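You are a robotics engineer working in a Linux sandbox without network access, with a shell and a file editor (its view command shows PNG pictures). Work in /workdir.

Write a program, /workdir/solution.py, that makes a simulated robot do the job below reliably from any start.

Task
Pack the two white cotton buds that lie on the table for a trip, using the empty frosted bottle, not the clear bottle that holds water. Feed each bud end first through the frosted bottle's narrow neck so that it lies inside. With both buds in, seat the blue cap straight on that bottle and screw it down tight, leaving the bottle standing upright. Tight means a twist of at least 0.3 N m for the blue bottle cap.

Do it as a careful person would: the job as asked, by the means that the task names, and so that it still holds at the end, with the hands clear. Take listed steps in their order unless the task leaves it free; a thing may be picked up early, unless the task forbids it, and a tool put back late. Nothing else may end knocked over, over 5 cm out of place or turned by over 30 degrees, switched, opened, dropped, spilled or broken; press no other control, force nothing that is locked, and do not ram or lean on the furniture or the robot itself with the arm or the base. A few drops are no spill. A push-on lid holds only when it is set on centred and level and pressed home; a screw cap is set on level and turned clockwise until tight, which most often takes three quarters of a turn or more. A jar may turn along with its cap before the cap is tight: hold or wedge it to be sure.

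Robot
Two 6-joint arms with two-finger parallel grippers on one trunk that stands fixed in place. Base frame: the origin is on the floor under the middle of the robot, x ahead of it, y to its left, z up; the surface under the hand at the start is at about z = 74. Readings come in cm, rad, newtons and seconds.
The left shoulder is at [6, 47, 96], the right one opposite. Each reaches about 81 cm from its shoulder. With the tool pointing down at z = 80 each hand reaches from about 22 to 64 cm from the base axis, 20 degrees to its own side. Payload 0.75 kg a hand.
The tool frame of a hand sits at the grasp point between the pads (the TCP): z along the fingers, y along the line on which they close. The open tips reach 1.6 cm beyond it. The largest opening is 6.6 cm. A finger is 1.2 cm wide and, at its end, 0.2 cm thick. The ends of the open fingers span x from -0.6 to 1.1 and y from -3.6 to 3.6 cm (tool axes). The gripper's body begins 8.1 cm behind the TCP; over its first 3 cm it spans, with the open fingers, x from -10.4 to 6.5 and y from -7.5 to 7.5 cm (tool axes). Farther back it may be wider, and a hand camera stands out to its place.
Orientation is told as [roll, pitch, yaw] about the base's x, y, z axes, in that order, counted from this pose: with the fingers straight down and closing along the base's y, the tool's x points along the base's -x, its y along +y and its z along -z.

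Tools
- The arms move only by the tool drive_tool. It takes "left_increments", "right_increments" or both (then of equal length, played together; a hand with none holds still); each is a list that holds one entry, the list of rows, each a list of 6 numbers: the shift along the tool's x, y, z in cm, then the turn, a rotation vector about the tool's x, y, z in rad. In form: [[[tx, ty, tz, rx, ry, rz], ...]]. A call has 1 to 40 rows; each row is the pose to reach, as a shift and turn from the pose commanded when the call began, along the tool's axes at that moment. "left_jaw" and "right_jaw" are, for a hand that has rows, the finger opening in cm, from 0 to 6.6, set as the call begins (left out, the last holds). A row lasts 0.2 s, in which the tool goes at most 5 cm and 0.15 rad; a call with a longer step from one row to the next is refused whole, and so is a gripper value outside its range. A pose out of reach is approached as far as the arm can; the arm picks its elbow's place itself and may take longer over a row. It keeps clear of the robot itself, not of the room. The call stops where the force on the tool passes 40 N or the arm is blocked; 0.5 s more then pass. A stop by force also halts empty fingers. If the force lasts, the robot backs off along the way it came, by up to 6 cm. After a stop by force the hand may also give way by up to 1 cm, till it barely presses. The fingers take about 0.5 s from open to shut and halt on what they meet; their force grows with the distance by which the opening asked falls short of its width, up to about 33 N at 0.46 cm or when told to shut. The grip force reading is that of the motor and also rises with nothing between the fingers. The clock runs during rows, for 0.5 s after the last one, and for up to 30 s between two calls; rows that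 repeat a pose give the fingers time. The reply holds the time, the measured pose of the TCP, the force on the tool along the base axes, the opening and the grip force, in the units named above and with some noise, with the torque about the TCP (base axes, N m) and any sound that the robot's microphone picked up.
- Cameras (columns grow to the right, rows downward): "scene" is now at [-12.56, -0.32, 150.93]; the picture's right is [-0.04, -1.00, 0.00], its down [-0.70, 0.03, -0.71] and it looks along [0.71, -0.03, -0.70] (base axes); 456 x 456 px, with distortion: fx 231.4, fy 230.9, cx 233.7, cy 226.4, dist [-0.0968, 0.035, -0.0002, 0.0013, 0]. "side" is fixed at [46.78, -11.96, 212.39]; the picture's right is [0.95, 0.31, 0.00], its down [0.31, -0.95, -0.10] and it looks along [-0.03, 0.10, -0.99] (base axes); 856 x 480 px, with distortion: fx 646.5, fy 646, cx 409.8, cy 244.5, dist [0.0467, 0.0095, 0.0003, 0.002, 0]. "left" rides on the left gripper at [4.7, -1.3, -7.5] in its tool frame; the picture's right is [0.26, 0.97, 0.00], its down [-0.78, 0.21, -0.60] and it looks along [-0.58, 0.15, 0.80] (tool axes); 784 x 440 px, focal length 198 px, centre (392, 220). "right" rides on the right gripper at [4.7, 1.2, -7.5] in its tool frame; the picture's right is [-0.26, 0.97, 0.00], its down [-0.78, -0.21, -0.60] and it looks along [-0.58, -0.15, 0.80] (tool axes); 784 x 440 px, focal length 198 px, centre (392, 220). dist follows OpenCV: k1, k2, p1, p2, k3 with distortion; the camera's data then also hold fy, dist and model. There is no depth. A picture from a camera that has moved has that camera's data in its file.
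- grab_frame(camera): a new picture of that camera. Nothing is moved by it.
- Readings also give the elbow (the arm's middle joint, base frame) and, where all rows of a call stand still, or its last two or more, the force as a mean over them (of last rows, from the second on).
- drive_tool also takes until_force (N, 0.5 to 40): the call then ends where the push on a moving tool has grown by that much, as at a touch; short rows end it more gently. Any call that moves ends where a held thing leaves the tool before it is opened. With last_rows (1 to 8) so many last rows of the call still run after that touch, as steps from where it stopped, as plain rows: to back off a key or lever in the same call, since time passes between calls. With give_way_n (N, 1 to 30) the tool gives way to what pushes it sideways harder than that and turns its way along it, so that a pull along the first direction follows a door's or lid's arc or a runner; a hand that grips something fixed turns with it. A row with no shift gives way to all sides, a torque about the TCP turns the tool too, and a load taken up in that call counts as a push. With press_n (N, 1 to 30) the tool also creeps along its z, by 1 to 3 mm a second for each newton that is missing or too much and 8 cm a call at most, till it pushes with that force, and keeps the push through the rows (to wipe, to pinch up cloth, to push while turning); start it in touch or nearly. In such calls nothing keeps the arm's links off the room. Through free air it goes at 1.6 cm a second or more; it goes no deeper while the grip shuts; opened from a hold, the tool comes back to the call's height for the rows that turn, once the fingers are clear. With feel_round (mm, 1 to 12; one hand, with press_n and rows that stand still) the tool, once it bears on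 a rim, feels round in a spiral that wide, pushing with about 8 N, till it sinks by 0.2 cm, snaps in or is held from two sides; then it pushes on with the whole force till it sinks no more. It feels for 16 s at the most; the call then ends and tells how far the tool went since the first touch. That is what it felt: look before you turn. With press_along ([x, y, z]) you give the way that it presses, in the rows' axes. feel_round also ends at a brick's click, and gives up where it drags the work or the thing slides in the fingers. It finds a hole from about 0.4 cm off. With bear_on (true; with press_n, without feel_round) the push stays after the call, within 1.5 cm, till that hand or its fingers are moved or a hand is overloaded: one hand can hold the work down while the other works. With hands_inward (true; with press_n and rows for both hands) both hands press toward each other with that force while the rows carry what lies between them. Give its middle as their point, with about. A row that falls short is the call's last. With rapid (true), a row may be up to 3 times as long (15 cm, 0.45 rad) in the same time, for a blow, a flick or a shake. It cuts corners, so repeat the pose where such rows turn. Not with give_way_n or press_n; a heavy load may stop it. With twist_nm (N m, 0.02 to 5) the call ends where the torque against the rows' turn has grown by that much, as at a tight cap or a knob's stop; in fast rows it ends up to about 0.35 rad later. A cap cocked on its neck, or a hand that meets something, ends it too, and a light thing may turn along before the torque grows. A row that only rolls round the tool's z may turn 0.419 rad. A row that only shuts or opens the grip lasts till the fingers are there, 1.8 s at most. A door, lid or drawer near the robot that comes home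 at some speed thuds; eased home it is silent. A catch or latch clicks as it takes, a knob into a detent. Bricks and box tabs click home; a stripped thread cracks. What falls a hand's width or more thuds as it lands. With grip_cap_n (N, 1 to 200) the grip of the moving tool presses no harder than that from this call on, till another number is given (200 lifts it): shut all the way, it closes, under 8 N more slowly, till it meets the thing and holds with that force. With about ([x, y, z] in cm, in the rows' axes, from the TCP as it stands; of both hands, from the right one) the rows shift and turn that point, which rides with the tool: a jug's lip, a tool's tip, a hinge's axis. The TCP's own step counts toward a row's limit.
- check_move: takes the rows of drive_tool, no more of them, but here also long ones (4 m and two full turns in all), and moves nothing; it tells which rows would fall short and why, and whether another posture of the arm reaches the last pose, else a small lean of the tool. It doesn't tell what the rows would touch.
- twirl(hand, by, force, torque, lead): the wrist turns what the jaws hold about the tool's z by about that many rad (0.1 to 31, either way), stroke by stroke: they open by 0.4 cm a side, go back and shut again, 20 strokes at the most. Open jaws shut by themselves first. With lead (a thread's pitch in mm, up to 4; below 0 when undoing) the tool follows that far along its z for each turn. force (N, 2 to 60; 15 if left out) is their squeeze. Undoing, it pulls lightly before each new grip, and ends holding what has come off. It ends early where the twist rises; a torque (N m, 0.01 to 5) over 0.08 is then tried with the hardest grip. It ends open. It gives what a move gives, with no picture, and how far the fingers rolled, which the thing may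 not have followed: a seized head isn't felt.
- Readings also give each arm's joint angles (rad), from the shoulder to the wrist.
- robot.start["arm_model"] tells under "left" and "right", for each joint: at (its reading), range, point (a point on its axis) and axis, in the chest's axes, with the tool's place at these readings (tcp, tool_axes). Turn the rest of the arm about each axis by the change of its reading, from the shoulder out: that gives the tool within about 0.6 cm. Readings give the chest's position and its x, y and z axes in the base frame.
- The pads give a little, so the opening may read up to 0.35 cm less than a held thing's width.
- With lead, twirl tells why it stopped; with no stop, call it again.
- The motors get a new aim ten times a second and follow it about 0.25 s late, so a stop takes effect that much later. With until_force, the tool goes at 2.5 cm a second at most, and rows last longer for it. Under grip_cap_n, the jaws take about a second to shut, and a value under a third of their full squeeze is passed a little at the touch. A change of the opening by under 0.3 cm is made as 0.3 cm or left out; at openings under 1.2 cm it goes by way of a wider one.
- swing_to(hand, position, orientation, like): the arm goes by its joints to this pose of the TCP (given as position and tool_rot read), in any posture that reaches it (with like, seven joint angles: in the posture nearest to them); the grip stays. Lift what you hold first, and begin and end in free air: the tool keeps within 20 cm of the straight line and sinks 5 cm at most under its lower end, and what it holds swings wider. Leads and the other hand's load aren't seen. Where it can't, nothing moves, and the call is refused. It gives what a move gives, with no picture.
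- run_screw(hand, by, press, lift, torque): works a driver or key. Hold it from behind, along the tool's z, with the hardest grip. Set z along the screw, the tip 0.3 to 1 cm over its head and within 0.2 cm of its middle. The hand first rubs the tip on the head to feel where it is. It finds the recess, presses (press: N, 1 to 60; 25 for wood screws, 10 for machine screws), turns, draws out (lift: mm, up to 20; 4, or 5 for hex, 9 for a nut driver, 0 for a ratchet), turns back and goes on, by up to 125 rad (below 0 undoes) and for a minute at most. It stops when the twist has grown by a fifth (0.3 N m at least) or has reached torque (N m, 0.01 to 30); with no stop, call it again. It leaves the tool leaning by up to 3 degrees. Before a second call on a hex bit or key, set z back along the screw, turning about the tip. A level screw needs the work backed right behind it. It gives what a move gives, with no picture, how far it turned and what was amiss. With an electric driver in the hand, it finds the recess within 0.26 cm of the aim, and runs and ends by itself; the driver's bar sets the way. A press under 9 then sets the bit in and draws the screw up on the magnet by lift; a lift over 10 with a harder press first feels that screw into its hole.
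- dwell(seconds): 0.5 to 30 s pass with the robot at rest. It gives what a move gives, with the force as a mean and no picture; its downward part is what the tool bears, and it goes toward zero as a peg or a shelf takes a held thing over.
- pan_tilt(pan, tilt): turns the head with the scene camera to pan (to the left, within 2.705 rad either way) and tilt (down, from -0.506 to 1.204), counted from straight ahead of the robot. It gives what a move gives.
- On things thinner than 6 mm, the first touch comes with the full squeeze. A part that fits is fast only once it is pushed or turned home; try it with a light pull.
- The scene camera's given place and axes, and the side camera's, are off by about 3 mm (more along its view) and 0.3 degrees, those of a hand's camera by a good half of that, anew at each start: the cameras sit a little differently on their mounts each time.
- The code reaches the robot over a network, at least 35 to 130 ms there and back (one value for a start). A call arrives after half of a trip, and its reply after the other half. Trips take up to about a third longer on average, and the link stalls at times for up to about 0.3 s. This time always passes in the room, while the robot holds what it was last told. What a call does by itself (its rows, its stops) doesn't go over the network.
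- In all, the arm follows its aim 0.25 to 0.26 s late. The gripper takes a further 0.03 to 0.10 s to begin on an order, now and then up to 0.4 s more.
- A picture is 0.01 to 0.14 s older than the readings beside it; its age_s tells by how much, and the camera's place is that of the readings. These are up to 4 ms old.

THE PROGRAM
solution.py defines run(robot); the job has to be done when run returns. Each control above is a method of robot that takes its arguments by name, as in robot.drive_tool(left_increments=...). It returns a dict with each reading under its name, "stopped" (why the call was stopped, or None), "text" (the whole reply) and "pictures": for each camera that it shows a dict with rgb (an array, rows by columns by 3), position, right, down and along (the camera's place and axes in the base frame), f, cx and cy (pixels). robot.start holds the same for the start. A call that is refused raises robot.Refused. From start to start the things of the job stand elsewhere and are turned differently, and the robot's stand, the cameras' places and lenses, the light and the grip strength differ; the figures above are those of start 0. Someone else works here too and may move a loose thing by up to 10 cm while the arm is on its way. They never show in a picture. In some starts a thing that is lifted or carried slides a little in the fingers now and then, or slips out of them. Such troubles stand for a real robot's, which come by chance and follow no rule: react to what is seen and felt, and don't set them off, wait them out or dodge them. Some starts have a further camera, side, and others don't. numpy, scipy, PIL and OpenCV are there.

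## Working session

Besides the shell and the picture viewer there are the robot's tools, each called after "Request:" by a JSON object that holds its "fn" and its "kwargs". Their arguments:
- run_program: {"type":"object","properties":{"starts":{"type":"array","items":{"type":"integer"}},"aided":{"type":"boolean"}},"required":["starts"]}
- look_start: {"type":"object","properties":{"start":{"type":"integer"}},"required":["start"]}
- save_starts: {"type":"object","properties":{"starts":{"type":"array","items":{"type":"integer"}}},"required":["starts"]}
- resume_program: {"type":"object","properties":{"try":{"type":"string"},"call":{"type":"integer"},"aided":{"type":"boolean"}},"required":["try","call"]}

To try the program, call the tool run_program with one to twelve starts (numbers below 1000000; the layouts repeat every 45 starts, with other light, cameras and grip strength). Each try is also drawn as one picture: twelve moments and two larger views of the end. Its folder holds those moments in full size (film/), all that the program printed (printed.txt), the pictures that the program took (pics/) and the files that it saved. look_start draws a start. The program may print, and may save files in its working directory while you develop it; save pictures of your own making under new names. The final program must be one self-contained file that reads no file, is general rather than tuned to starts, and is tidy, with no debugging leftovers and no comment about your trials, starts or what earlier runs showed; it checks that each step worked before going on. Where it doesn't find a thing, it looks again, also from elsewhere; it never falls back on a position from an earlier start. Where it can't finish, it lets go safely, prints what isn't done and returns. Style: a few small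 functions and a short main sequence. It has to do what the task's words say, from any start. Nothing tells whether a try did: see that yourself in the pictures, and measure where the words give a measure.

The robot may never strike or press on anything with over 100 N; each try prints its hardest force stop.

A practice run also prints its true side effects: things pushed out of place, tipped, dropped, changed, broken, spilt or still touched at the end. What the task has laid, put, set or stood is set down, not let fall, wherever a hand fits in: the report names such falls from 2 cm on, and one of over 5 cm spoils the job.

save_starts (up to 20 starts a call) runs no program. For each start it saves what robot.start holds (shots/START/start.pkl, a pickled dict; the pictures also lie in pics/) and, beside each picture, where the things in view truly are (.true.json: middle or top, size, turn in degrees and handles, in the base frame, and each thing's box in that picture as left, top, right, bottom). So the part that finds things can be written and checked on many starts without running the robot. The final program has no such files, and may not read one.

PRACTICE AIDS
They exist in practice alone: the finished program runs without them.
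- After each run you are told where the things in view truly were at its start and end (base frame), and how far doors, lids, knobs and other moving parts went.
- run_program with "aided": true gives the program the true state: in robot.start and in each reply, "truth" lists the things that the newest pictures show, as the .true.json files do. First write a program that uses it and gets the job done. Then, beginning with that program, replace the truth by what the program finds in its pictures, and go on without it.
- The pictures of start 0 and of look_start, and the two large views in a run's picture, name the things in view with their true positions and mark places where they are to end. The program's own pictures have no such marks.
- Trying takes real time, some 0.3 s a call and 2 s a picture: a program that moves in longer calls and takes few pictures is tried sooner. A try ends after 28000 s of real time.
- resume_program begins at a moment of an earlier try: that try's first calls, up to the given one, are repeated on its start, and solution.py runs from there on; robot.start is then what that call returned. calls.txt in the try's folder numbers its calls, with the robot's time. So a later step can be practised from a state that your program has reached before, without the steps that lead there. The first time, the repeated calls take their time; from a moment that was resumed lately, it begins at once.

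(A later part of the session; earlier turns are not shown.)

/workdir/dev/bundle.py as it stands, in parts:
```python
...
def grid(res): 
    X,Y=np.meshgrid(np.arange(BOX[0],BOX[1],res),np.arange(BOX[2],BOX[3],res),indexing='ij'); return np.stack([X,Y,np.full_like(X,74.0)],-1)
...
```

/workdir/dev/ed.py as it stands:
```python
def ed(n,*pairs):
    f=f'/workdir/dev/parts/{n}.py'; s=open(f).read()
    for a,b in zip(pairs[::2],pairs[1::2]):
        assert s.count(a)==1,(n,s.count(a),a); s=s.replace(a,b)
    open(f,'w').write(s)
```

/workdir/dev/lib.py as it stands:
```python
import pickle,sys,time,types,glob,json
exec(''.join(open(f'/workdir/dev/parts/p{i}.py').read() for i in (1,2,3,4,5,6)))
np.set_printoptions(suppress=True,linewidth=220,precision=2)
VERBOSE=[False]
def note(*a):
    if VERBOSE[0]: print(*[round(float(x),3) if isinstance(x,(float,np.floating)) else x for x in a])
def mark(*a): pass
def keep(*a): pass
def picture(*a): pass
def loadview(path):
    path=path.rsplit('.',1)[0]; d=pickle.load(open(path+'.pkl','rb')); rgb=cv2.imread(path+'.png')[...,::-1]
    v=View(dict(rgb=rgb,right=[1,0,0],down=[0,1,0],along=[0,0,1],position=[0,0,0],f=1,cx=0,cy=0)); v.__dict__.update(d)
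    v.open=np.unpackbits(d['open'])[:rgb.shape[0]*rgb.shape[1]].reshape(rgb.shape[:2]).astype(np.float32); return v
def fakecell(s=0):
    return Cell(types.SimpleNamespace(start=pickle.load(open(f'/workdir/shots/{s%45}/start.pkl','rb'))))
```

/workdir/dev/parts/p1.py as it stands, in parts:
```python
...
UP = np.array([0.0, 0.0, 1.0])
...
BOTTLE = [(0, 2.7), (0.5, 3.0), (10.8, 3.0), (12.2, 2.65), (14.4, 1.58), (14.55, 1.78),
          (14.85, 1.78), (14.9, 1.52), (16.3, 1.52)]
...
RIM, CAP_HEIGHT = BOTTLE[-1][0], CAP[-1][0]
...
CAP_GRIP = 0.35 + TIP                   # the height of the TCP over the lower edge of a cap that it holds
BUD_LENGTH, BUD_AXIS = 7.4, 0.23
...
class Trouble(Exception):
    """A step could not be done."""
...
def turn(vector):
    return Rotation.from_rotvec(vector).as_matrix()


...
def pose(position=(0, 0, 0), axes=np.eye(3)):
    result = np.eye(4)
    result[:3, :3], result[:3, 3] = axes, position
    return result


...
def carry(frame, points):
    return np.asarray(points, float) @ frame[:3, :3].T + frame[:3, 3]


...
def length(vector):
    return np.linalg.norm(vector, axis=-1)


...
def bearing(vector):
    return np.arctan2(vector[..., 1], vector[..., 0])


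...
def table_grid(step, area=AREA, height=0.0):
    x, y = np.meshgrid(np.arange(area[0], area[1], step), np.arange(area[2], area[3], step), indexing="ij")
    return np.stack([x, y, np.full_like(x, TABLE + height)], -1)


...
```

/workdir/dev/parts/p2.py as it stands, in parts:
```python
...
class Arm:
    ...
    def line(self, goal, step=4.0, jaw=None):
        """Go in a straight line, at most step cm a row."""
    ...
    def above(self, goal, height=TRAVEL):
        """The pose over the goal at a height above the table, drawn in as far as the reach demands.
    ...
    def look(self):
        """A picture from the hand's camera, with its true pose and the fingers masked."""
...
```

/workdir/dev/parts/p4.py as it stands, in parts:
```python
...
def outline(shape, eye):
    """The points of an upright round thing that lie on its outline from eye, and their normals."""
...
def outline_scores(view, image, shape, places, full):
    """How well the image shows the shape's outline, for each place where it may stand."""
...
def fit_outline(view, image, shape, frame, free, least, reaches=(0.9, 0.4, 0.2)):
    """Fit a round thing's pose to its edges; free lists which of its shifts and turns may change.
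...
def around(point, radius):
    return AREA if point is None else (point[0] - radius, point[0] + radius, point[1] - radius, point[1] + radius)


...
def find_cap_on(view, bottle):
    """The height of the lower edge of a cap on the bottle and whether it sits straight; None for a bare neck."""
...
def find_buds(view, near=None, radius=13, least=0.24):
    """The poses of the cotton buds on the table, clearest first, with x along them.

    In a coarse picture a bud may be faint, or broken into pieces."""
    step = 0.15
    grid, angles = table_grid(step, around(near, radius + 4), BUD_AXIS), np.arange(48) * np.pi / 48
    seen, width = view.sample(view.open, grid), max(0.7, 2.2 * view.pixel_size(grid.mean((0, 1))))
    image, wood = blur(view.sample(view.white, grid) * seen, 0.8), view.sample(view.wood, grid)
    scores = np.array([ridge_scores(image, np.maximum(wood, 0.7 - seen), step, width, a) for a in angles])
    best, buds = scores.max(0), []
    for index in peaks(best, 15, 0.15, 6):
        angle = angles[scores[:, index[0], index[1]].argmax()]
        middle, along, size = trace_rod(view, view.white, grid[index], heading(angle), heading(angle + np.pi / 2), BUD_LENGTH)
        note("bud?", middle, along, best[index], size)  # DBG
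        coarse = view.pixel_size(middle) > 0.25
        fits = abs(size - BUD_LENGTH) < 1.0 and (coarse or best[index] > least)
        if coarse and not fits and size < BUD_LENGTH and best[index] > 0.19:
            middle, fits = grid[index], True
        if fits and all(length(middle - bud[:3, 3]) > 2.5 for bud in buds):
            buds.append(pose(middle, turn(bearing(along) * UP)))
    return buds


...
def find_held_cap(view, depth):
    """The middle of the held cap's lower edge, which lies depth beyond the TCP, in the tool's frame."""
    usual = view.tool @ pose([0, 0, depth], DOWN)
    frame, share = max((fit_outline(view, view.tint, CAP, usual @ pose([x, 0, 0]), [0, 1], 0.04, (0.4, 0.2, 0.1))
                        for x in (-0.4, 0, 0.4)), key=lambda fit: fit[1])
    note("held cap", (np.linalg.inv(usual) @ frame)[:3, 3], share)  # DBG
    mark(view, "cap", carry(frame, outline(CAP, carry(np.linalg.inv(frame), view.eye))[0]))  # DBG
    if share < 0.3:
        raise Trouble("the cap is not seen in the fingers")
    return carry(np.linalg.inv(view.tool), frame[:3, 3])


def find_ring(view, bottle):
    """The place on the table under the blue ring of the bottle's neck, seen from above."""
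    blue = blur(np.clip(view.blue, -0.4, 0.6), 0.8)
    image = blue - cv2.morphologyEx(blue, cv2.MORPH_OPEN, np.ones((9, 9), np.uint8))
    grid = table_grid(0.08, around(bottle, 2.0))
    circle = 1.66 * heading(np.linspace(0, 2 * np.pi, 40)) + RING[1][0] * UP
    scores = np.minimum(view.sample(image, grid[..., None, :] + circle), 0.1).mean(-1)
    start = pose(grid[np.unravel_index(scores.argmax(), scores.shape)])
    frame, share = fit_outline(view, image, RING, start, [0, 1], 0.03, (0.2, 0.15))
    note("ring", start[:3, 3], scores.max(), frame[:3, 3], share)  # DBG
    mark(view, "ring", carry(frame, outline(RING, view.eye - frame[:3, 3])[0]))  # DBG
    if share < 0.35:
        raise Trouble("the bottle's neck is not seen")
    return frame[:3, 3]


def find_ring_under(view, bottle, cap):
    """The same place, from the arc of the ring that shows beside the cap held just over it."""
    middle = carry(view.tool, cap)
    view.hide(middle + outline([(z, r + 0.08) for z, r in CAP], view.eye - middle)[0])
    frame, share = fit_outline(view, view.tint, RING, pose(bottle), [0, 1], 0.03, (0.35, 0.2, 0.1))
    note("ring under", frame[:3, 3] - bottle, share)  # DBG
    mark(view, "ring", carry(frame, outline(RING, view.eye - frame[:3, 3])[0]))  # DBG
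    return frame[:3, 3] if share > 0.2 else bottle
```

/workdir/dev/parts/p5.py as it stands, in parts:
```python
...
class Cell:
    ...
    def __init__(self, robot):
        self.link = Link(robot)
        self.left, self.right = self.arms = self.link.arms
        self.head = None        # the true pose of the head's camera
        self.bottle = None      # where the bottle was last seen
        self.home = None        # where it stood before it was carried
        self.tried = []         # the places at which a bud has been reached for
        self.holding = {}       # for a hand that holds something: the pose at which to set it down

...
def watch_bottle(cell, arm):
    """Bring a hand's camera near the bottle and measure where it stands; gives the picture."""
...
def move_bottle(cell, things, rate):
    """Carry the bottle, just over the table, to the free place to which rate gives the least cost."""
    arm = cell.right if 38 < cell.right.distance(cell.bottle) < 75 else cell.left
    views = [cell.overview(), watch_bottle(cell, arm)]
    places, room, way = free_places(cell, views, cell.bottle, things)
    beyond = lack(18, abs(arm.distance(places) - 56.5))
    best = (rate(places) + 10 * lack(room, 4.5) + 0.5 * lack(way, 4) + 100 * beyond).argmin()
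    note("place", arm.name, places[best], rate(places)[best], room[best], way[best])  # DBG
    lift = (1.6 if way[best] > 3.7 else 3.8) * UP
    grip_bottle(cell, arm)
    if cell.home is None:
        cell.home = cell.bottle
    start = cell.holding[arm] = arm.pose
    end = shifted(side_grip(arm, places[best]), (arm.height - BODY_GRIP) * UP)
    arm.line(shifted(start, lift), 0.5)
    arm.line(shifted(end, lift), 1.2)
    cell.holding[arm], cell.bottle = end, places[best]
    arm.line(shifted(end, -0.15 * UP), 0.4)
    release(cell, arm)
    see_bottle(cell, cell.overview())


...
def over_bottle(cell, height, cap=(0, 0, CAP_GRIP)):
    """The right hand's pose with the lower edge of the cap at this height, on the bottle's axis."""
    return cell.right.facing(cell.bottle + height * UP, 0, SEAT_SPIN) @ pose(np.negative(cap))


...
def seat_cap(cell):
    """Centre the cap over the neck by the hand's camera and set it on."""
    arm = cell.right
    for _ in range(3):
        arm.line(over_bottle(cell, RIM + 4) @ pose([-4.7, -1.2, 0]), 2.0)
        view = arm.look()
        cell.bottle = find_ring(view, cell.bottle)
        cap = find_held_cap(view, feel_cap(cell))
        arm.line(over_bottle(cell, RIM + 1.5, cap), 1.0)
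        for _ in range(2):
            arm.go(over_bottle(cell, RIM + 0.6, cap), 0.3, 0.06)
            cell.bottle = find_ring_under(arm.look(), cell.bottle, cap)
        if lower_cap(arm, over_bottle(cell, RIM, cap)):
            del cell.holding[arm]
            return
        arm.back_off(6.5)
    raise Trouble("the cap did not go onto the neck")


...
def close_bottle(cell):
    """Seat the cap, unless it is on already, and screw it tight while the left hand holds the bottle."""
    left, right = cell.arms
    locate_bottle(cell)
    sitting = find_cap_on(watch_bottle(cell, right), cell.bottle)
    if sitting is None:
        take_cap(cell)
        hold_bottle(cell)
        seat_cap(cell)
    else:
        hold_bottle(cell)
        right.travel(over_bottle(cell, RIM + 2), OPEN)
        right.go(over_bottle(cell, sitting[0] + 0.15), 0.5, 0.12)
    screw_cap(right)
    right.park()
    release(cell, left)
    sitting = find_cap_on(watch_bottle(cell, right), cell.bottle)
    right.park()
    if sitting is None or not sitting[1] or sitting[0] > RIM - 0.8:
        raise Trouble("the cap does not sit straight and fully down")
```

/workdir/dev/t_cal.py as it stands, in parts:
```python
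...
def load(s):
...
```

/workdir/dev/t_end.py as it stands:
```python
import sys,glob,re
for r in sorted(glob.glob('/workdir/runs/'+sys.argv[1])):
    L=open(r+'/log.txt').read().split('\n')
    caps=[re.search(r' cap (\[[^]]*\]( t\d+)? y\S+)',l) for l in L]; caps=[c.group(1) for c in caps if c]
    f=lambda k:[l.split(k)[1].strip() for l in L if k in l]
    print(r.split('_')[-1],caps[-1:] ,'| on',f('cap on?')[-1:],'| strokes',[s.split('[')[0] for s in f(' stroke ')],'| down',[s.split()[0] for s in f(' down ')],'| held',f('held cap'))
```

Request:
{"fn": "run_program", "kwargs": {"starts": [39,143,159,168,171,175,180,181,182,183,187,193], "aided": true}}

```text
start 39: the program ran to its end; ended at 585 s after 337 calls; force stops 0; side effects: none; picture: runs/023_start39/film.png
truly, at the start (base frame, cm): cotton bud middle [44.9, 8.3, 74.2], turned -68.0 degrees; frosted bottle middle [30.7, -4.0, 82.1], turned 119.0 degrees; cotton bud middle [42.7, 23.6, 74.2], turned 99.0 degrees; blue bottle cap middle [32.6, -18.0, 74.8], turned 180.0 degrees
truly, at the end (base frame, cm): cotton bud middle [29.8, -4.4, 77.6], turned 40.0 degrees; frosted bottle middle [30.4, -4.1, 82.1], turned 127.0 degrees; cotton bud middle [29.8, -5.2, 77.9], turned 65.0 degrees; battery middle [55.5, -56.0, 74.5], turned 90.0 degrees
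truly, parts that move: wipe pack lid turns from 0 (shut) to 150 (open) degrees: -0 at the start, -0 to -0 on the way, -0 at the end
the bottle's neck is not seen
Both buds are in the bottle and the cap is tight.

start 143: the program ran to its end; ended at 472 s after 286 calls; force stops 0; side effects: none; picture: runs/023_start143/film.png
truly, at the start (base frame, cm): cotton bud middle [25.9, 6.7, 74.2], turned 94.0 degrees; frosted bottle middle [30.9, -9.2, 82.1], turned 81.0 degrees; cotton bud middle [31.8, 16.2, 74.2], turned 89.0 degrees; blue bottle cap middle [27.6, -23.0, 74.8], turned 180.0 degrees; white bottle cap middle [52.6, -8.0, 74.8], turned 180.0 degrees
truly, at the end (base frame, cm): cotton bud middle [41.7, -14.8, 77.8], turned -96.0 degrees; frosted bottle middle [42.5, -15.7, 82.1], turned 76.0 degrees; cotton bud middle [41.9, -16.0, 77.3], turned -66.0 degrees; blue bottle cap middle [42.5, -15.7, 89.9], turned 18.0 degrees
truly, parts that move: wipe pack lid turns from 0 (shut) to 150 (open) degrees: -0 at the start, -0 to -0 on the way, -0 at the end
the fingers did not shut on the bud
Both buds are in the bottle and the cap is tight.

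start 159: the program ran to its end; ended at 1370 s after 699 calls; force stops 0; side effects: none; picture: runs/023_start159/film.png
truly, at the start (base frame, cm): cotton bud middle [29.2, -15.0, 74.2], turned -148.0 degrees; frosted bottle middle [43.8, -21.7, 82.1], turned 158.0 degrees; cotton bud middle [44.8, 8.1, 74.2], turned -71.0 degrees; blue bottle cap middle [35.0, -27.1, 74.8], turned 180.0 degrees; battery middle [50.5, -56.0, 74.5], turned 90.0 degrees; battery middle [53.0, -56.0, 74.5], turned -100.0 degrees; drying cloth middle [67.9, -42.2, 74.1], its own corners [[78.5, -26.4, 74.2], [52.9, -31.4, 74.5], [57.6, -57.2, 74.1], [83.2, -52.2, 74.3]], 100% lying open; used battery box middle [48.0, -65.5, 76.2], turned 180.0 degrees
truly, at the end (base frame, cm): cotton bud middle [44.0, -14.2, 77.8], turned -131.0 degrees; frosted bottle middle [44.8, -13.5, 82.1], turned 165.0 degrees; cotton bud middle [44.8, -13.2, 77.2], turned -1.0 degrees; blue bottle cap middle [35.0, -28.0, 74.8], turned -172.0 degrees; battery middle [50.5, -56.0, 74.5], turned 90.0 degrees; battery middle [53.0, -56.0, 74.5], turned -100.0 degrees; used battery box middle [48.0, -65.5, 76.2], turned 180.0 degrees
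truly, parts that move: wipe pack lid turns from 0 (shut) to 150 (open) degrees: -0 at the start, -0 to -0 on the way, -0 at the end
the fingers did not shut on the bud
the bottle's neck is not seen
the bottle's neck is not seen
the bottle's neck is not seen
the bottle's neck is not seen
the bottle's neck is not seen
the bottle's neck is not seen
the bottle's neck is not seen
the bottle's neck is not seen
the bottle's neck is not seen
the bottle's neck is not seen
Not done: screwing the cap on

start 168: the program ran to its end; ended at 483 s after 283 calls; force stops 0; side effects: none; picture: runs/023_start168/film.png
truly, at the start (base frame, cm): cotton bud middle [35.8, 17.0, 74.2], turned 91.0 degrees; frosted bottle middle [40.8, 7.2, 82.1], turned -180.0 degrees; cotton bud middle [39.3, 26.9, 74.2], turned 150.0 degrees; blue bottle cap middle [31.5, -8.0, 74.8], turned 180.0 degrees; white bottle cap middle [56.5, 7.0, 74.8], turned 180.0 degrees
truly, at the end (base frame, cm): cotton bud middle [40.6, 6.8, 77.2], turned 147.0 degrees; frosted bottle middle [40.5, 6.7, 82.1], turned -171.0 degrees; cotton bud middle [41.6, 6.7, 77.8], turned 145.0 degrees; used battery box middle [48.0, -55.5, 76.2], turned 180.0 degrees; battery middle [50.5, -46.0, 74.5], turned 90.0 degrees; battery middle [53.0, -46.0, 74.5], turned -100.0 degrees
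truly, parts that move: wipe pack lid turns from 0 (shut) to 150 (open) degrees: -0 at the start, -0 to -0 on the way, -0 at the end
Both buds are in the bottle and the cap is tight.

start 171: the program ran to its end; ended at 469 s after 275 calls; force stops 0; side effects: none; picture: runs/023_start171/film.png
truly, at the start (base frame, cm): cotton bud middle [34.9, 12.2, 74.2], turned 84.0 degrees; frosted bottle middle [51.4, 10.3, 82.1], turned 87.0 degrees; cotton bud middle [33.5, 35.3, 74.2], turned 24.0 degrees; blue bottle cap middle [40.0, -1.4, 74.8], turned -180.0 degrees
truly, at the end (base frame, cm): cotton bud middle [52.6, 10.6, 77.9], turned 175.0 degrees; frosted bottle middle [51.3, 10.4, 82.1], turned 92.0 degrees; cotton bud middle [51.2, 8.9, 78.0], turned -82.0 degrees; battery middle [55.5, -56.0, 74.5], turned 90.0 degrees
truly, parts that move: wipe pack lid turns from 0 (shut) to 150 (open) degrees: -0 at the start, -0 to -0 on the way, -0 at the end
Both buds are in the bottle and the cap is tight.

start 175: the program ran to its end; ended at 566 s after 332 calls; force stops 0; side effects: none; picture: runs/023_start175/film.png
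truly, at the start (base frame, cm): cotton bud middle [47.9, 13.4, 74.2], turned 85.0 degrees; frosted bottle middle [30.0, 13.1, 82.1], turned 30.0 degrees; cotton bud middle [45.0, 35.7, 74.2], turned -39.0 degrees; blue bottle cap middle [35.0, -2.0, 74.8], turned 180.0 degrees
truly, at the end (base frame, cm): cotton bud middle [29.5, 13.9, 77.8], turned 105.0 degrees; frosted bottle middle [29.9, 13.0, 82.1], turned 51.0 degrees; cotton bud middle [29.9, 13.0, 77.1], turned 81.0 degrees; blue bottle cap middle [29.9, 13.0, 89.9], turned 76.0 degrees; battery middle [50.5, -56.0, 74.5], turned 90.0 degrees; battery middle [53.0, -56.0, 74.5], turned -100.0 degrees; used battery box middle [48.0, -65.5, 76.2], turned 180.0 degrees
truly, parts that move: wipe pack lid turns from 0 (shut) to 150 (open) degrees: -0 at the start, -0 to -0 on the way, -0 at the end
the fingers did not shut on the bud
the left arm fell short: stopped in row 7 (left hand): the held thing left the tool
Both buds are in the bottle and the cap is tight.

start 180: the program ran to its end; ended at 527 s after 304 calls; force stops 0; side effects: none; picture: runs/023_start180/film.png
truly, at the start (base frame, cm): cotton bud middle [48.7, -3.8, 74.2], turned 92.0 degrees; frosted bottle middle [62.5, -16.5, 82.1], turned -78.0 degrees; cotton bud middle [53.5, 16.1, 74.2], turned 40.0 degrees; blue bottle cap middle [50.8, -18.0, 74.8], turned 180.0 degrees
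truly, at the end (base frame, cm): cotton bud middle [62.7, -16.6, 77.2], turned 40.0 degrees; frosted bottle middle [62.7, -16.5, 82.1], turned -94.0 degrees; cotton bud middle [62.7, -17.8, 77.9], turned -79.0 degrees; battery middle [50.5, -56.0, 74.5], turned 90.0 degrees; battery middle [53.0, -56.0, 74.5], turned -100.0 degrees; used battery box middle [48.0, -65.5, 76.2], turned 180.0 degrees
truly, parts that move: wipe pack lid turns from 0 (shut) to 150 (open) degrees: -0 at the start, -0 to -0 on the way, -0 at the end; flat remote power key slides from 0 (shut) to 1 (open) mm: -0 at the start, -0 to -0 on the way, -0 at the end
the fingers did not shut on the bud
Both buds are in the bottle and the cap is tight.

start 181: the program ran to its end; ended at 595 s after 340 calls; force stops 0; side effects: none; picture: runs/023_start181/film.png
truly, at the start (base frame, cm): cotton bud middle [54.5, -0.5, 74.2], turned 122.0 degrees; frosted bottle middle [49.0, -9.7, 82.1], turned -31.0 degrees; cotton bud middle [58.2, 8.7, 74.2], turned -145.0 degrees; blue bottle cap middle [53.4, -18.0, 74.8], turned -180.0 degrees
truly, at the end (base frame, cm): cotton bud middle [40.8, -7.0, 77.2], turned 126.0 degrees; frosted bottle middle [40.3, -7.3, 82.1], turned -7.0 degrees; cotton bud middle [40.6, -7.6, 77.2], turned 45.0 degrees; battery middle [50.5, -56.0, 74.5], turned 90.0 degrees; battery middle [53.0, -56.0, 74.5], turned -100.0 degrees; used battery box middle [48.0, -65.5, 76.2], turned -180.0 degrees
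truly, parts that move: wipe pack lid turns from 0 (shut) to 150 (open) degrees: -0 at the start, -0 to -0 on the way, -0 at the end
the fingers did not shut on the bud
the fingers did not shut on the bud
Both buds are in the bottle and the cap is tight.

start 182: the program ran to its end; ended at 557 s after 308 calls; force stops 0; side effects: none; picture: runs/023_start182/film.png
truly, at the start (base frame, cm): cotton bud middle [42.1, 10.6, 74.2], turned 109.0 degrees; frosted bottle middle [54.3, 4.9, 82.1], turned -162.0 degrees; cotton bud middle [63.4, 27.8, 74.2], turned -83.0 degrees; blue bottle cap middle [49.7, -8.0, 74.8], turned -180.0 degrees
truly, at the end (base frame, cm): cotton bud middle [54.6, 6.0, 77.9], turned -90.0 degrees; frosted bottle middle [54.3, 4.7, 82.1], turned -155.0 degrees; cotton bud middle [55.2, 5.2, 77.7], turned -104.0 degrees; used battery box middle [48.0, -55.5, 76.2], turned -180.0 degrees; battery middle [50.5, -46.0, 74.5], turned 90.0 degrees; battery middle [53.0, -46.0, 74.5], turned -100.0 degrees
truly, parts that move: wipe pack lid turns from 0 (shut) to 150 (open) degrees: -0 at the start, -0 to -0 on the way, -0 at the end
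Both buds are in the bottle and the cap is tight.

start 183: the program ran to its end; ended at 582 s after 336 calls; force stops 0; side effects: none; picture: runs/023_start183/film.png
truly, at the start (base frame, cm): cotton bud middle [45.0, -4.3, 74.2], turned 40.0 degrees; frosted bottle middle [55.9, -2.8, 82.1], turned 80.0 degrees; cotton bud middle [31.8, 18.3, 74.2], turned 93.0 degrees; blue bottle cap middle [40.0, -14.3, 74.8], turned 180.0 degrees
truly, at the end (base frame, cm): cotton bud middle [55.9, -2.3, 77.3], turned 99.0 degrees; frosted bottle middle [56.5, -2.2, 82.1], turned 93.0 degrees; cotton bud middle [56.5, -2.2, 77.1], turned 93.0 degrees; used battery box middle [53.0, -55.5, 76.2], turned 180.0 degrees; battery middle [55.5, -46.0, 74.5], turned 90.0 degrees; battery middle [58.0, -46.0, 74.5], turned -100.0 degrees
truly, parts that move: wipe pack lid turns from 0 (shut) to 150 (open) degrees: -0 at the start, -0 to -0 on the way, -0 at the end
the thing to pick is out of reach
the thing to pick is out of reach
Both buds are in the bottle and the cap is tight.

start 187: the program ran to its end; ended at 455 s after 260 calls; force stops 0; side effects: none; picture: runs/023_start187/film.png
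truly, at the start (base frame, cm): cotton bud middle [48.2, -2.4, 74.2], turned -111.0 degrees; frosted bottle middle [48.8, -16.6, 82.1], turned 141.0 degrees; cotton bud middle [35.9, 11.9, 74.2], turned -59.0 degrees; blue bottle cap middle [35.0, -26.0, 74.8], turned -180.0 degrees
truly, at the end (base frame, cm): cotton bud middle [48.7, -18.1, 77.2], turned 168.0 degrees; frosted bottle middle [48.8, -17.7, 82.1], turned 147.0 degrees; cotton bud middle [50.1, -17.7, 77.9], turned -6.0 degrees; blue bottle cap middle [48.8, -17.7, 89.9], turned 50.0 degrees; battery middle [50.5, -51.0, 74.5], turned 90.0 degrees; used battery box middle [48.0, -60.5, 76.2], turned -180.0 degrees; battery middle [53.0, -51.0, 74.5], turned -100.0 degrees
truly, parts that move: wipe pack lid turns from 0 (shut) to 150 (open) degrees: -0 at the start, -0 to -0 on the way, -0 at the end
Both buds are in the bottle and the cap is tight.

start 193: the program ran to its end; ended at 512 s after 304 calls; force stops 0; side effects: none; picture: runs/023_start193/film.png
truly, at the start (base frame, cm): cotton bud middle [39.4, 7.9, 74.2], turned 148.0 degrees; frosted bottle middle [50.5, -4.8, 82.1], turned -130.0 degrees; cotton bud middle [31.8, 29.5, 74.2], turned -37.0 degrees; blue bottle cap middle [40.0, -9.0, 74.8], turned 180.0 degrees
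truly, at the end (base frame, cm): cotton bud middle [49.5, -12.5, 77.8], turned -157.0 degrees; frosted bottle middle [48.4, -12.4, 82.1], turned -110.0 degrees; cotton bud middle [49.6, -11.6, 77.9], turned 48.0 degrees; blue bottle cap middle [48.4, -12.4, 89.9], turned 39.0 degrees; battery middle [55.5, -56.0, 74.5], turned 90.0 degrees; used battery box middle [53.0, -65.5, 76.2], turned 180.0 degrees
truly, parts that move: wipe pack lid turns from 0 (shut) to 150 (open) degrees: -0 at the start, -0 to -0 on the way, -0 at the end
the fingers did not shut on the bud
Both buds are in the bottle and the cap is tight.
```

```bash
cd /workdir/dev; ./lc 023_start159 'ring|TROUBLE|view.*right' 150 | head -12; echo; ./lc 023_start39 'ring|TROUBLE|view.*right' 150 | head -16; echo; ./lg 023_start183 'TROUBLE|bud\?|STEP|view' 150 | grep -B6 TROUBLE
```

```text
 320.9 #181 view 046_right cap [35.0, -27.1, 74.8] y180.0 bottle [44.9, -11.9, 82.1] y167.0
 330.5 #188 view 049_right cap [35.0, -27.1, 74.8] y180.0 bottle [44.9, -11.9, 82.1] y167.0
 334.0 #191 view 050_right cap [35.0, -27.1, 74.8] y180.0 bottle [44.9, -11.9, 82.1] y167.0
 382.1 #214 view 054_right cap [40.9, -9.2, 95.4] t1 y-51.0 bottle [45.0, -12.0, 82.2] y168.0
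 382.1 #214 ring [ 44.57 -12.24 74. ] 0.029 [ 44.56 -12.24 74. ] 0.198
 382.1 #214 TROUBLE the bottle's neck is not seen 
 423.2 #231 view 056_right cap [34.9, -27.3, 74.8] y-179.0 bottle [45.0, -12.0, 82.1] y168.0
 432.7 #238 view 059_right cap [34.9, -27.3, 74.8] y-179.0 bottle [45.0, -12.0, 82.1] y168.0
 438.9 #243 view 060_right cap [34.9, -27.3, 74.8] y-179.0 bottle [45.0, -12.0, 82.1] y168.0
 500.9 #276 view 064_right cap [40.9, -9.5, 95.2] y-50.0 bottle [44.8, -12.2, 82.1] y167.0
 500.9 #276 ring [ 44.63 -12.45 74. ] 0.023 [ 44.59 -12.42 74. ] 0.209
 500.9 #276 TROUBLE the bottle's neck is not seen 

 271.8 #163 view 042_right cap [32.6, -18.0, 74.8] y180.0 bottle [47.0, -13.9, 82.1] y99.0
 282.6 #170 view 045_right cap [32.6, -18.0, 74.8] y180.0 bottle [47.0, -13.9, 82.1] y99.0
 286.0 #173 view 046_right cap [32.6, -18.0, 74.8] y180.0 bottle [47.0, -13.9, 82.1] y99.0
 336.9 #200 view 050_right cap [43.3, -11.0, 95.3] t1 y-90.0 bottle [47.0, -14.1, 82.2] y99.0
 336.9 #200 ring [ 46.98 -14.2 74. ] 0.025 [ 46.95 -14.17 74. ] 0.275
 336.9 #200 TROUBLE the bottle's neck is not seen 
 375.1 #217 view 052_right cap [32.4, -18.0, 74.8] y180.0 bottle [47.0, -14.1, 82.1] y99.0
 386.0 #224 view 055_right cap [32.4, -18.0, 74.8] y180.0 bottle [47.0, -14.1, 82.1] y99.0
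 390.6 #228 view 056_right cap [32.4, -18.0, 74.8] y180.0 bottle [47.0, -14.1, 82.1] y99.0
 444.4 #257 view 060_right cap [43.2, -11.2, 95.2] t1 y-91.0 bottle [47.2, -14.2, 82.2] y99.0
 444.4 #257 ring [ 47.24 -14.25 74. ] 0.048 [ 47.24 -14.26 74. ] 0.516
 451.4 #261 view 061_right cap [47.3, -15.1, 91.1] t1 y-91.0 bottle [47.3, -14.2, 82.1] y99.0
 467.4 #273 view 062_right cap [47.3, -14.1, 91.8] t1 y-91.0 bottle [47.3, -14.2, 82.1] y99.0
 467.4 #273 ring under [-0.08 -0.13 0. ] 0.319
 478.2 #282 view 063_right cap [47.1, -14.2, 91.8] t1 y-91.0 bottle [47.3, -14.3, 82.1] y99.0
 478.2 #282 ring under [ 0.03 -0.02 0. ] 0.269

 50.3 #42 STEP pack_bud
 50.3 #43 view 014_scene bud [45.0, -4.3] bud [31.8, 18.3] bottle [55.9, -2.8, 82.1] y80.0
 50.3 #44 view 015_scene bud [45.0, -4.3] bud [31.8, 18.3] bottle [55.9, -2.8, 82.1] y80.0
 50.3 #44 bud? [66.24 1.08 74.23] [-1. 0.09 0. ] 0.312 4.25
 50.3 #44 bud? [45.16 -4.35 74.23] [0.77 0.64 0. ] 0.224 7.85
 50.3 #44 bud? [32.01 16.5 74.23] [-0.02 1. 0. ] 0.166 4.5
 50.3 #44 TROUBLE the thing to pick is out of reach 
--
 64.1 #46 STEP pack_bud
 64.1 #47 view 016_scene bud [45.0, -4.3] bud [31.8, 18.3] bottle [55.9, -2.8, 82.1] y80.0
 64.1 #48 view 017_scene bud [45.0, -4.3] bud [31.8, 18.3] bottle [55.9, -2.8, 82.1] y80.0
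 64.1 #48 bud? [66.34 1.06 74.23] [-1. 0. 0.] 0.303 4.15
 64.1 #48 bud? [45.16 -4.35 74.23] [0.77 0.64 0. ] 0.238 7.85
 64.1 #48 bud? [32.02 16.47 74.23] [-0.02 1. 0. ] 0.165 4.5
 64.1 #48 TROUBLE the thing to pick is out of reach 
```

```bash
cd /workdir/dev; grep -h "^054_right ring" /workdir/runs/023_start159/marks.txt | cut -c1-60; python sheet.py 023_start159 054:300,40,500,240,2.5 +054:300,40,500,240,2.5 064:300,40,500,240,2.5 023_start39/050:300,40,500,240,2.5 023_start39/060:300,40,500,240,2.5 023_start181/0$(grep -B1 " ring \[" /workdir/runs/023_start181/log.txt | grep view | head -1 | awk '{print substr($4,2,2)}'):300,40,500,240,2.5
```

```text
054_right ring 375.18 64.0 386.21 45.29 384.46 46.89 382.82 
```

View /tmp/a.png

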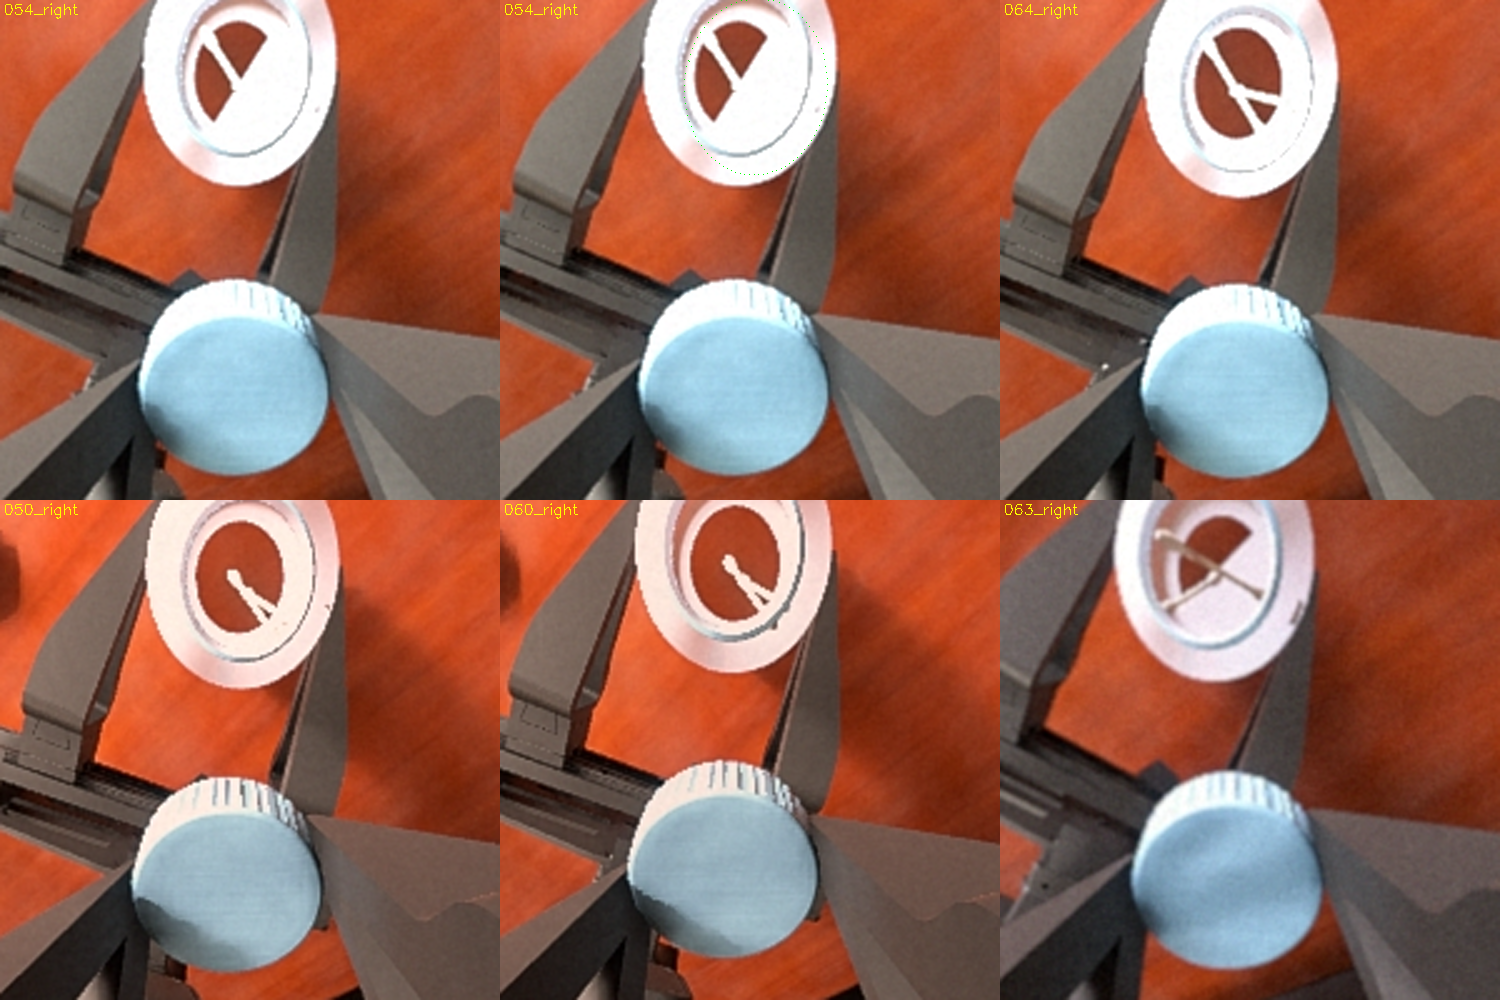

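```bash
cd /workdir/dev; cat > t_body.py <<'E'
from lib import *
import re
rng=np.random.default_rng(0); R=[]
for r in sorted(glob.glob('/workdir/runs/01[56]_*')+glob.glob('/workdir/runs/02*'))[int(sys.argv[1])::2]:
    n=0
    for l in open(r+'/log.txt'):
        w=l.split()[2:]
        if w and w[0]=='view': tag=w[1]
        if ' ring [' in l and n<2:
            n+=1; g=re.findall(r'\[([^\]]*)\]',l); p=np.array(g[1].split(),float); sh=float(l.split(']')[-1])
            v=loadview(f'{r}/v/{tag}.pkl'); b=p+np.r_[rng.uniform(-1,1,2),0]
            places=table_grid(.3,around(b,2.0)).reshape(-1,3)
            out=[]
            for im in (v.white,):
                st=places[outline_scores(v,im,BOTTLE,places,.25).argmax()]
                f,s=fit_outline(v,im,BOTTLE,pose(st),[0,1],.1,(.5,.3,.2)); out+=[*(f[:2,3]-p[:2]),s]
            R.append((r[14:]+'/'+tag,sh,*out))
pickle.dump(R,open('/tmp/body%s.pkl'%sys.argv[1],'wb'))
E
(OMP_NUM_THREADS=1 timeout 560 python t_body.py 0 & OMP_NUM_THREADS=1 timeout 560 python t_body.py 1; wait); cat > /tmp/c4.py <<'E'
import pickle,numpy as np
np.set_printoptions(suppress=True,precision=2,linewidth=200)
R=sum((pickle.load(open('/tmp/body%d.pkl'%i,'rb')) for i in(0,1)),[]); A=np.array([r[1:] for r in R]); g=A[:,0]>.6
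print(len(A),g.sum()); print(np.percentile(A[g],[0,5,25,50,75,95,100],axis=0))
for r in sorted(R,key=lambda r:r[1])[:10]+sorted(R,key=lambda r:r[4])[:5]: print(r[0],np.array(r[1:]))
E
python /tmp/c4.py
```

```text
62 54
[[ 0.64 -0.15 -0.11  0.84]
 [ 0.66 -0.05 -0.08  0.93]
 [ 0.75 -0.02 -0.03  0.99]
 [ 0.86 -0.   -0.02  1.  ]
 [ 0.96  0.02 -0.    1.  ]
 [ 1.    0.06  0.04  1.  ]
 [ 1.    0.1   0.12  1.  ]]
023_start159/054_right [0.2  0.52 0.1  1.  ]
023_start159/064_right [0.21 0.21 0.05 1.  ]
023_start39/050_right [ 0.28 -0.02 -0.01  1.  ]
023_start39/060_right [ 0.52 -0.01 -0.01  1.  ]
021_start90/065_right [0.53 0.12 0.11 1.  ]
016_start90/053_right [0.54 0.14 0.1  1.  ]
022_start154/050_right [0.59 0.13 0.07 1.  ]
022_start93/062_right [ 0.59 -0.06 -0.04  1.  ]
016_start107/054_right [ 0.64 -0.15 -0.1   1.  ]
022_start141/050_right [ 0.66 -0.05 -0.04  0.99]
016_start95/050_right [ 0.9   0.   -0.03  0.84]
021_start32/057_right [ 0.87 -0.02 -0.02  0.89]
021_start95/054_right [ 0.87  0.05 -0.03  0.92]
015_start115/058_right [ 0.83 -0.02 -0.04  0.93]
021_start34/050_right [ 0.74 -0.02 -0.11  0.98]
```

```bash
cd /workdir/dev; python t_end.py '023*' | cut -c1-170; cat t_seat.py; python t_seat.py '02*' | tail -45
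```

```text
start143 ['[42.5, -15.7, 89.9] y18.0'] | on ['0.382 15.092 0.992'] | strokes ['True 15.115 2.206 '] | down ['0.15'] | held ['[-0.17 -0.06 -0.  ] 0.6']
start159 ['[35.0, -28.0, 74.8] y-172.0'] | on ['-0.21 14.578 0.686'] | strokes [] | down [] | held []
start168 ['[46.5, -12.4, 89.9] y32.0'] | on ['0.38 14.945 0.949'] | strokes ['True 14.781 2.096 '] | down ['0.15', '0.3', '0.45'] | held ['[-0.16 -0.07  0.  ] 0.56']
start171 ['[42.7, -16.2, 89.9] y36.0'] | on ['0.436 15.016 0.966'] | strokes ['True 15.018 2.162 '] | down ['0.15'] | held ['[ 0.25 -0.01  0.  ] 0.585']
start175 ['[29.9, 13.0, 89.9] y76.0'] | on ['0.407 15.011 0.901'] | strokes ['True 15.163 2.087 '] | down ['0.15'] | held ['[-0.15 -0.06  0.  ] 0.566']
start180 ['[34.5, -4.6, 89.9] y51.0'] | on ['0.456 15.132 0.965'] | strokes ['True 14.902 2.147 '] | down ['0.15'] | held ['[-0.11 -0.03  0.  ] 0.604']
start181 ['[40.3, -7.3, 89.9] y75.0'] | on ['0.447 15.067 0.924'] | strokes ['True 15.135 2.124 '] | down ['0.15'] | held ['[-0.06  0.11  0.  ] 0.481']
start182 ['[34.6, -3.0, 89.9] y70.0'] | on ['0.369 15.012 0.917'] | strokes ['True 14.703 2.025 '] | down ['0.15', '0.3', '0.45'] | held ['[0.08 0.12 0.  ] 0.604']
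start183 ['[33.8, -1.6, 89.9] y40.0'] | on ['0.369 14.797 0.974'] | strokes ['True 14.996 2.136 '] | down ['0.15'] | held ['[-0.05 -0.15  0.  ] 0.636']
start187 ['[48.8, -17.7, 89.9] y50.0'] | on ['0.378 15.113 0.975'] | strokes ['True 15.134 2.086 '] | down ['0.15'] | held ['[ 0.16 -0.04  0.  ] 0.596']
start193 ['[48.4, -12.4, 89.9] y39.0'] | on ['0.46 14.47 0.81'] | strokes ['True 14.996 1.941 '] | down ['0.15', '0.3'] | held ['[-0.04  0.07  0.  ] 0.462']
start39 ['[46.6, -12.9, 89.9] y20.0'] | on ['0.602 14.956 0.775'] | strokes ['True 15.088 2.103 '] | down ['0.15', '0.3', '0.45'] | held ['[-0.42 -0.01  0.  ] 0.472']
from lib import *
import re
R=[]
for r in sorted(sum((glob.glob('/workdir/runs/'+a) for a in sys.argv[1:]),[])):
    L=open(r+'/log.txt').read().split('\n'); tag=None; first=None
    for i,l in enumerate(L):
        if ' view ' in l: tag=l.split(' view ')[1].split()[0]
        if ' ring [' in l: first=tag; n=0; ring=np.array([float(x) for x in re.findall(r'\[([^]]*)\]',l)[1].split()])
        if 'ring under' in l:
            n+=1
            if n<2: continue
            v0,v=loadview(f'{r}/v/{first}.png'),loadview(f'{r}/v/{tag}.png')
            T={t['name']:np.array(t['centre']) for t in v.truth}; c,b=T['blue bottle cap'],T['frosted bottle']
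            depth=v.tool[2,3]-(c[2]-.8); true=(c-b)@v.tool[:3,:3]; out=[]
            for d in (CAP_GRIP,depth):
                v=loadview(f'{r}/v/{tag}.png')
                try: cap=find_held_cap(v0,d)
                except Trouble: out+=[np.nan]*2; continue
                g=ring
                for _ in range(2): g=find_ring_under(v,g,cap)
                out+=list(((carry(v.tool,cap)-g)*[1,1,0]@v.tool[:3,:3]-true)[:2])
            R.append(out); print(r.split('/')[-1],tag,'dz %.2f'%(depth-CAP_GRIP),'true miss',true[:2],'err old/new',np.array(out))
R=np.array(R); print('mean',np.nanmean(R,0),'sd',np.nanstd(R,0))
021_start103 061_right dz 0.68 true miss [-0.1   0.03] err old/new [ 0.37  0.02  0.03 -0.06]
021_start118 052_right dz -0.05 true miss [-0.01 -0.01] err old/new [-0.   -0.02  0.02 -0.01]
021_start29 057_right dz -0.09 true miss [-0.09  0.04] err old/new [ 0.02 -0.04  0.07 -0.03]
021_start30 057_right dz 0.17 true miss [-0.13 -0.01] err old/new [ 0.13  0.01  0.04 -0.02]
021_start31 058_right dz 0.03 true miss [-0.06  0.11] err old/new [ 0.1  -0.17  0.08 -0.18]
021_start32 060_right dz -0.14 true miss [-0.11  0.04] err old/new [ 0.17 -0.12  0.25 -0.11]
021_start34 053_right dz -0.21 true miss [ 0.01 -0.02] err old/new [-0.08 -0.01  0.05  0.02]
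021_start35 047_right dz -0.03 true miss [-0.12 -0.09] err old/new [0.13 0.09 0.14 0.1 ]
021_start37 053_right dz 0.21 true miss [-0.14  0.06] err old/new [ 0.07  0.   -0.02 -0.03]
021_start90 068_right dz 0.26 true miss [-0.2   0.15] err old/new [ 0.28 -0.04  0.14 -0.06]
021_start95 057_right dz 0.02 true miss [-0.22 -0.  ] err old/new [ 0.28 -0.03  0.26 -0.03]
022_start10 053_right dz 0.64 true miss [-0.02  0.13] err old/new [ 0.35 -0.05  0.05 -0.12]
022_start139 051_right dz -0.18 true miss [-0.05  0.14] err old/new [ 0.06 -0.08  0.16 -0.06]
022_start141 053_right dz 0.10 true miss [ 0.21 -0.2 ] err old/new [-0.06  0.08 -0.12  0.06]
022_start143 067_right dz 0.07 true miss [-0.09 -0.06] err old/new [-0.06 -0.02 -0.1  -0.03]
022_start147 052_right dz -0.13 true miss [-0.05  0.09] err old/new [-0.1  -0.11 -0.03 -0.1 ]
022_start15 057_right dz 0.07 true miss [-0.2   0.05] err old/new [ 0.15 -0.01  0.1  -0.02]
022_start154 053_right dz -0.02 true miss [-0.07  0.01] err old/new [ 0.1  -0.12  0.12 -0.12]
022_start38 053_right dz 0.03 true miss [-0.18  0.24] err old/new [-0.   -0.11 -0.01 -0.12]
022_start41 053_right dz -0.07 true miss [-0.19  0.2 ] err old/new [ 0.1  -0.18  0.15 -0.16]
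022_start44 053_right dz 0.19 true miss [-0.07  0.03] err old/new [ 0.2   0.    0.09 -0.03]
022_start93 065_right dz 0.05 true miss [-0.09  0.18] err old/new [ 0.11 -0.05  0.09 -0.05]
023_start143 058_right dz 0.05 true miss [-0.1   0.01] err old/new [ 0.16 -0.04  0.14 -0.05]
023_start168 053_right dz -0.12 true miss [-0.21 -0.02] err old/new [-0.02 -0.11  0.06 -0.08]
023_start171 053_right dz -0.06 true miss [-0.04 -0.1 ] err old/new [0.06 0.05 0.09 0.06]
023_start175 063_right dz 0.07 true miss [-0.19  0.19] err old/new [ 0.15 -0.07  0.12 -0.08]
023_start180 058_right dz 0.09 true miss [-0.1   0.09] err old/new [ 0.16 -0.06  0.12 -0.07]
023_start181 066_right dz 0.08 true miss [0.03 0.  ] err old/new [ 0.02 -0.02 -0.02 -0.03]
023_start182 060_right dz -0.29 true miss [-0.2   0.03] err old/new [-0.04 -0.08  0.13 -0.04]
023_start183 068_right dz 0.00 true miss [-0.1  -0.13] err old/new [ 0.03 -0.05  0.03 -0.05]
023_start187 053_right dz 0.03 true miss [0.03 0.09] err old/new [ 0.   -0.12 -0.01 -0.12]
023_start193 061_right dz 0.01 true miss [-0.2   0.09] err old/new [ 0.26 -0.1   0.25 -0.1 ]
023_start39 063_right dz 0.13 true miss [-0.2  -0.03] err old/new [ 0.24  0.01  0.18 -0.  ]
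mean [ 0.1  -0.05  0.08 -0.05] sd [0.12 0.06 0.09 0.06]
```

```bash
cd /workdir/dev; cp -r parts parts_023; cat > /tmp/e.py <<'E'
from ed import ed
s=open('/workdir/dev/parts/p4.py').read()
a=s.index('def find_ring(view, bottle):'); b=s.index('def find_ring_under(')
ed('p4',s[a:b],'''def find_bottle_below(view, near):
    """Where the bottle stands, from its bright outline as seen from straight above."""
    places = table_grid(0.3, around(near, 2.0)).reshape(-1, 3)
    start = places[outline_scores(view, view.white, BOTTLE, places, 0.25).argmax()]
    frame, share = fit_outline(view, view.white, BOTTLE, pose(start), [0, 1], 0.1, (0.5, 0.3, 0.2))
    note("ring", start, 0, frame[:3, 3], share)  # DBG
    mark(view, "ring", carry(frame, outline(BOTTLE, view.eye - frame[:3, 3])[0]))  # DBG
    if share < 0.5:
        raise Trouble("the bottle is not seen under the hand")
    return frame[:3, 3]


''',
'''def find_ring_under(view, bottle, cap):
    """The same place, from the arc of the ring that shows beside the cap held just over it."""''',
'''def find_neck(view, bottle, cap):
    """The same place, from the arc of the neck's blue ring that shows beside the cap held just over it."""''',
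'''    """The middle of the held cap's lower edge, which lies depth beyond the TCP, in the tool's frame."""''',
'''    """The middle of the held cap's lower edge, which lies depth beyond the TCP, in the tool's frame.

    A cap that does not show clearly is taken to lie on the fingers' axis."""''',
'''    if share < 0.3:
        raise Trouble("the cap is not seen in the fingers")
    return carry(np.linalg.inv(view.tool), frame[:3, 3])''','''    return carry(np.linalg.inv(view.tool), (frame if share > 0.3 else usual)[:3, 3])''',
'''    best, buds = scores.max(0), []
''','''    best, whole, broken, buds = scores.max(0), [], [], []
''',
'''        fits = abs(size - BUD_LENGTH) < 1.0 and (coarse or best[index] > least)
        if coarse and not fits and size < BUD_LENGTH and best[index] > 0.19:
            middle, fits = grid[index], True
        if fits and all(length(middle - bud[:3, 3]) > 2.5 for bud in buds):
            buds.append(pose(middle, turn(bearing(along) * UP)))
''','''        if abs(size - BUD_LENGTH) < 1.0 and (coarse or best[index] > least):
            whole.append((middle, along))
        elif coarse and size < BUD_LENGTH and best[index] > 0.19:
            broken.append((grid[index], along))
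    for middle, along in whole + broken:
        if all(length(middle - bud[:3, 3]) > 2.5 for bud in buds):
            buds.append(pose(middle, turn(bearing(along) * UP)))
''')
ed('p5','''find_ring(view, cell.bottle)''','''find_bottle_below(view, cell.bottle)''',
'''find_ring_under(arm.look()''','''find_neck(arm.look()''',
'''        self.holding = {}  ''','''        self.capped = False     # whether the cap may be on the bottle
        self.holding = {}  ''',
'''    arm = cell.right
    for _ in range(3):
        arm.line(over_bottle(cell, RIM + 4)''','''    arm, cell.capped = cell.right, True
    for _ in range(3):
        arm.line(over_bottle(cell, RIM + 4)''',
'''    sitting = find_cap_on(watch_bottle(cell, right), cell.bottle)
    if sitting is None:
''','''    sitting = find_cap_on(watch_bottle(cell, right), cell.bottle) if cell.capped else None
    if sitting is None:
''')
E
PYTHONPATH=.:$PYTHONPATH python /tmp/e.py; sed -i 's/find_ring_under/find_neck/' t_seat.py; python build.py; cat > /tmp/t.py <<'E'
from lib import *
VERBOSE[0]=True
v=loadview('/workdir/runs/023_start159/v/054_right.pkl'); print(find_bottle_below(v,np.array([44.6,-12.2,74]))); print(find_held_cap(v,CAP_GRIP))
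v=loadview('/workdir/runs/023_start183/v/015_scene.pkl'); print([b[:2,3] for b in find_buds(v)])
E
PYTHONPATH=.:$PYTHONPATH python /tmp/t.py
```

```text
1456 lines
ring [ 44.7 -12.4  74. ] 0 [ 45.08 -12.14  74.  ] 1.0
[ 45.08 -12.14  74.  ]
held cap [-0.13  0.04 -0.  ] 0.415
[0.13 0.04 1.95]
bud? [45.16 -4.35 74.23] [0.77 0.64 0.  ] 0.224 7.85
bud? [32.01 16.5  74.23] [-0.02  1.    0.  ] 0.166 4.5
[array([45.16, -4.35])]
```

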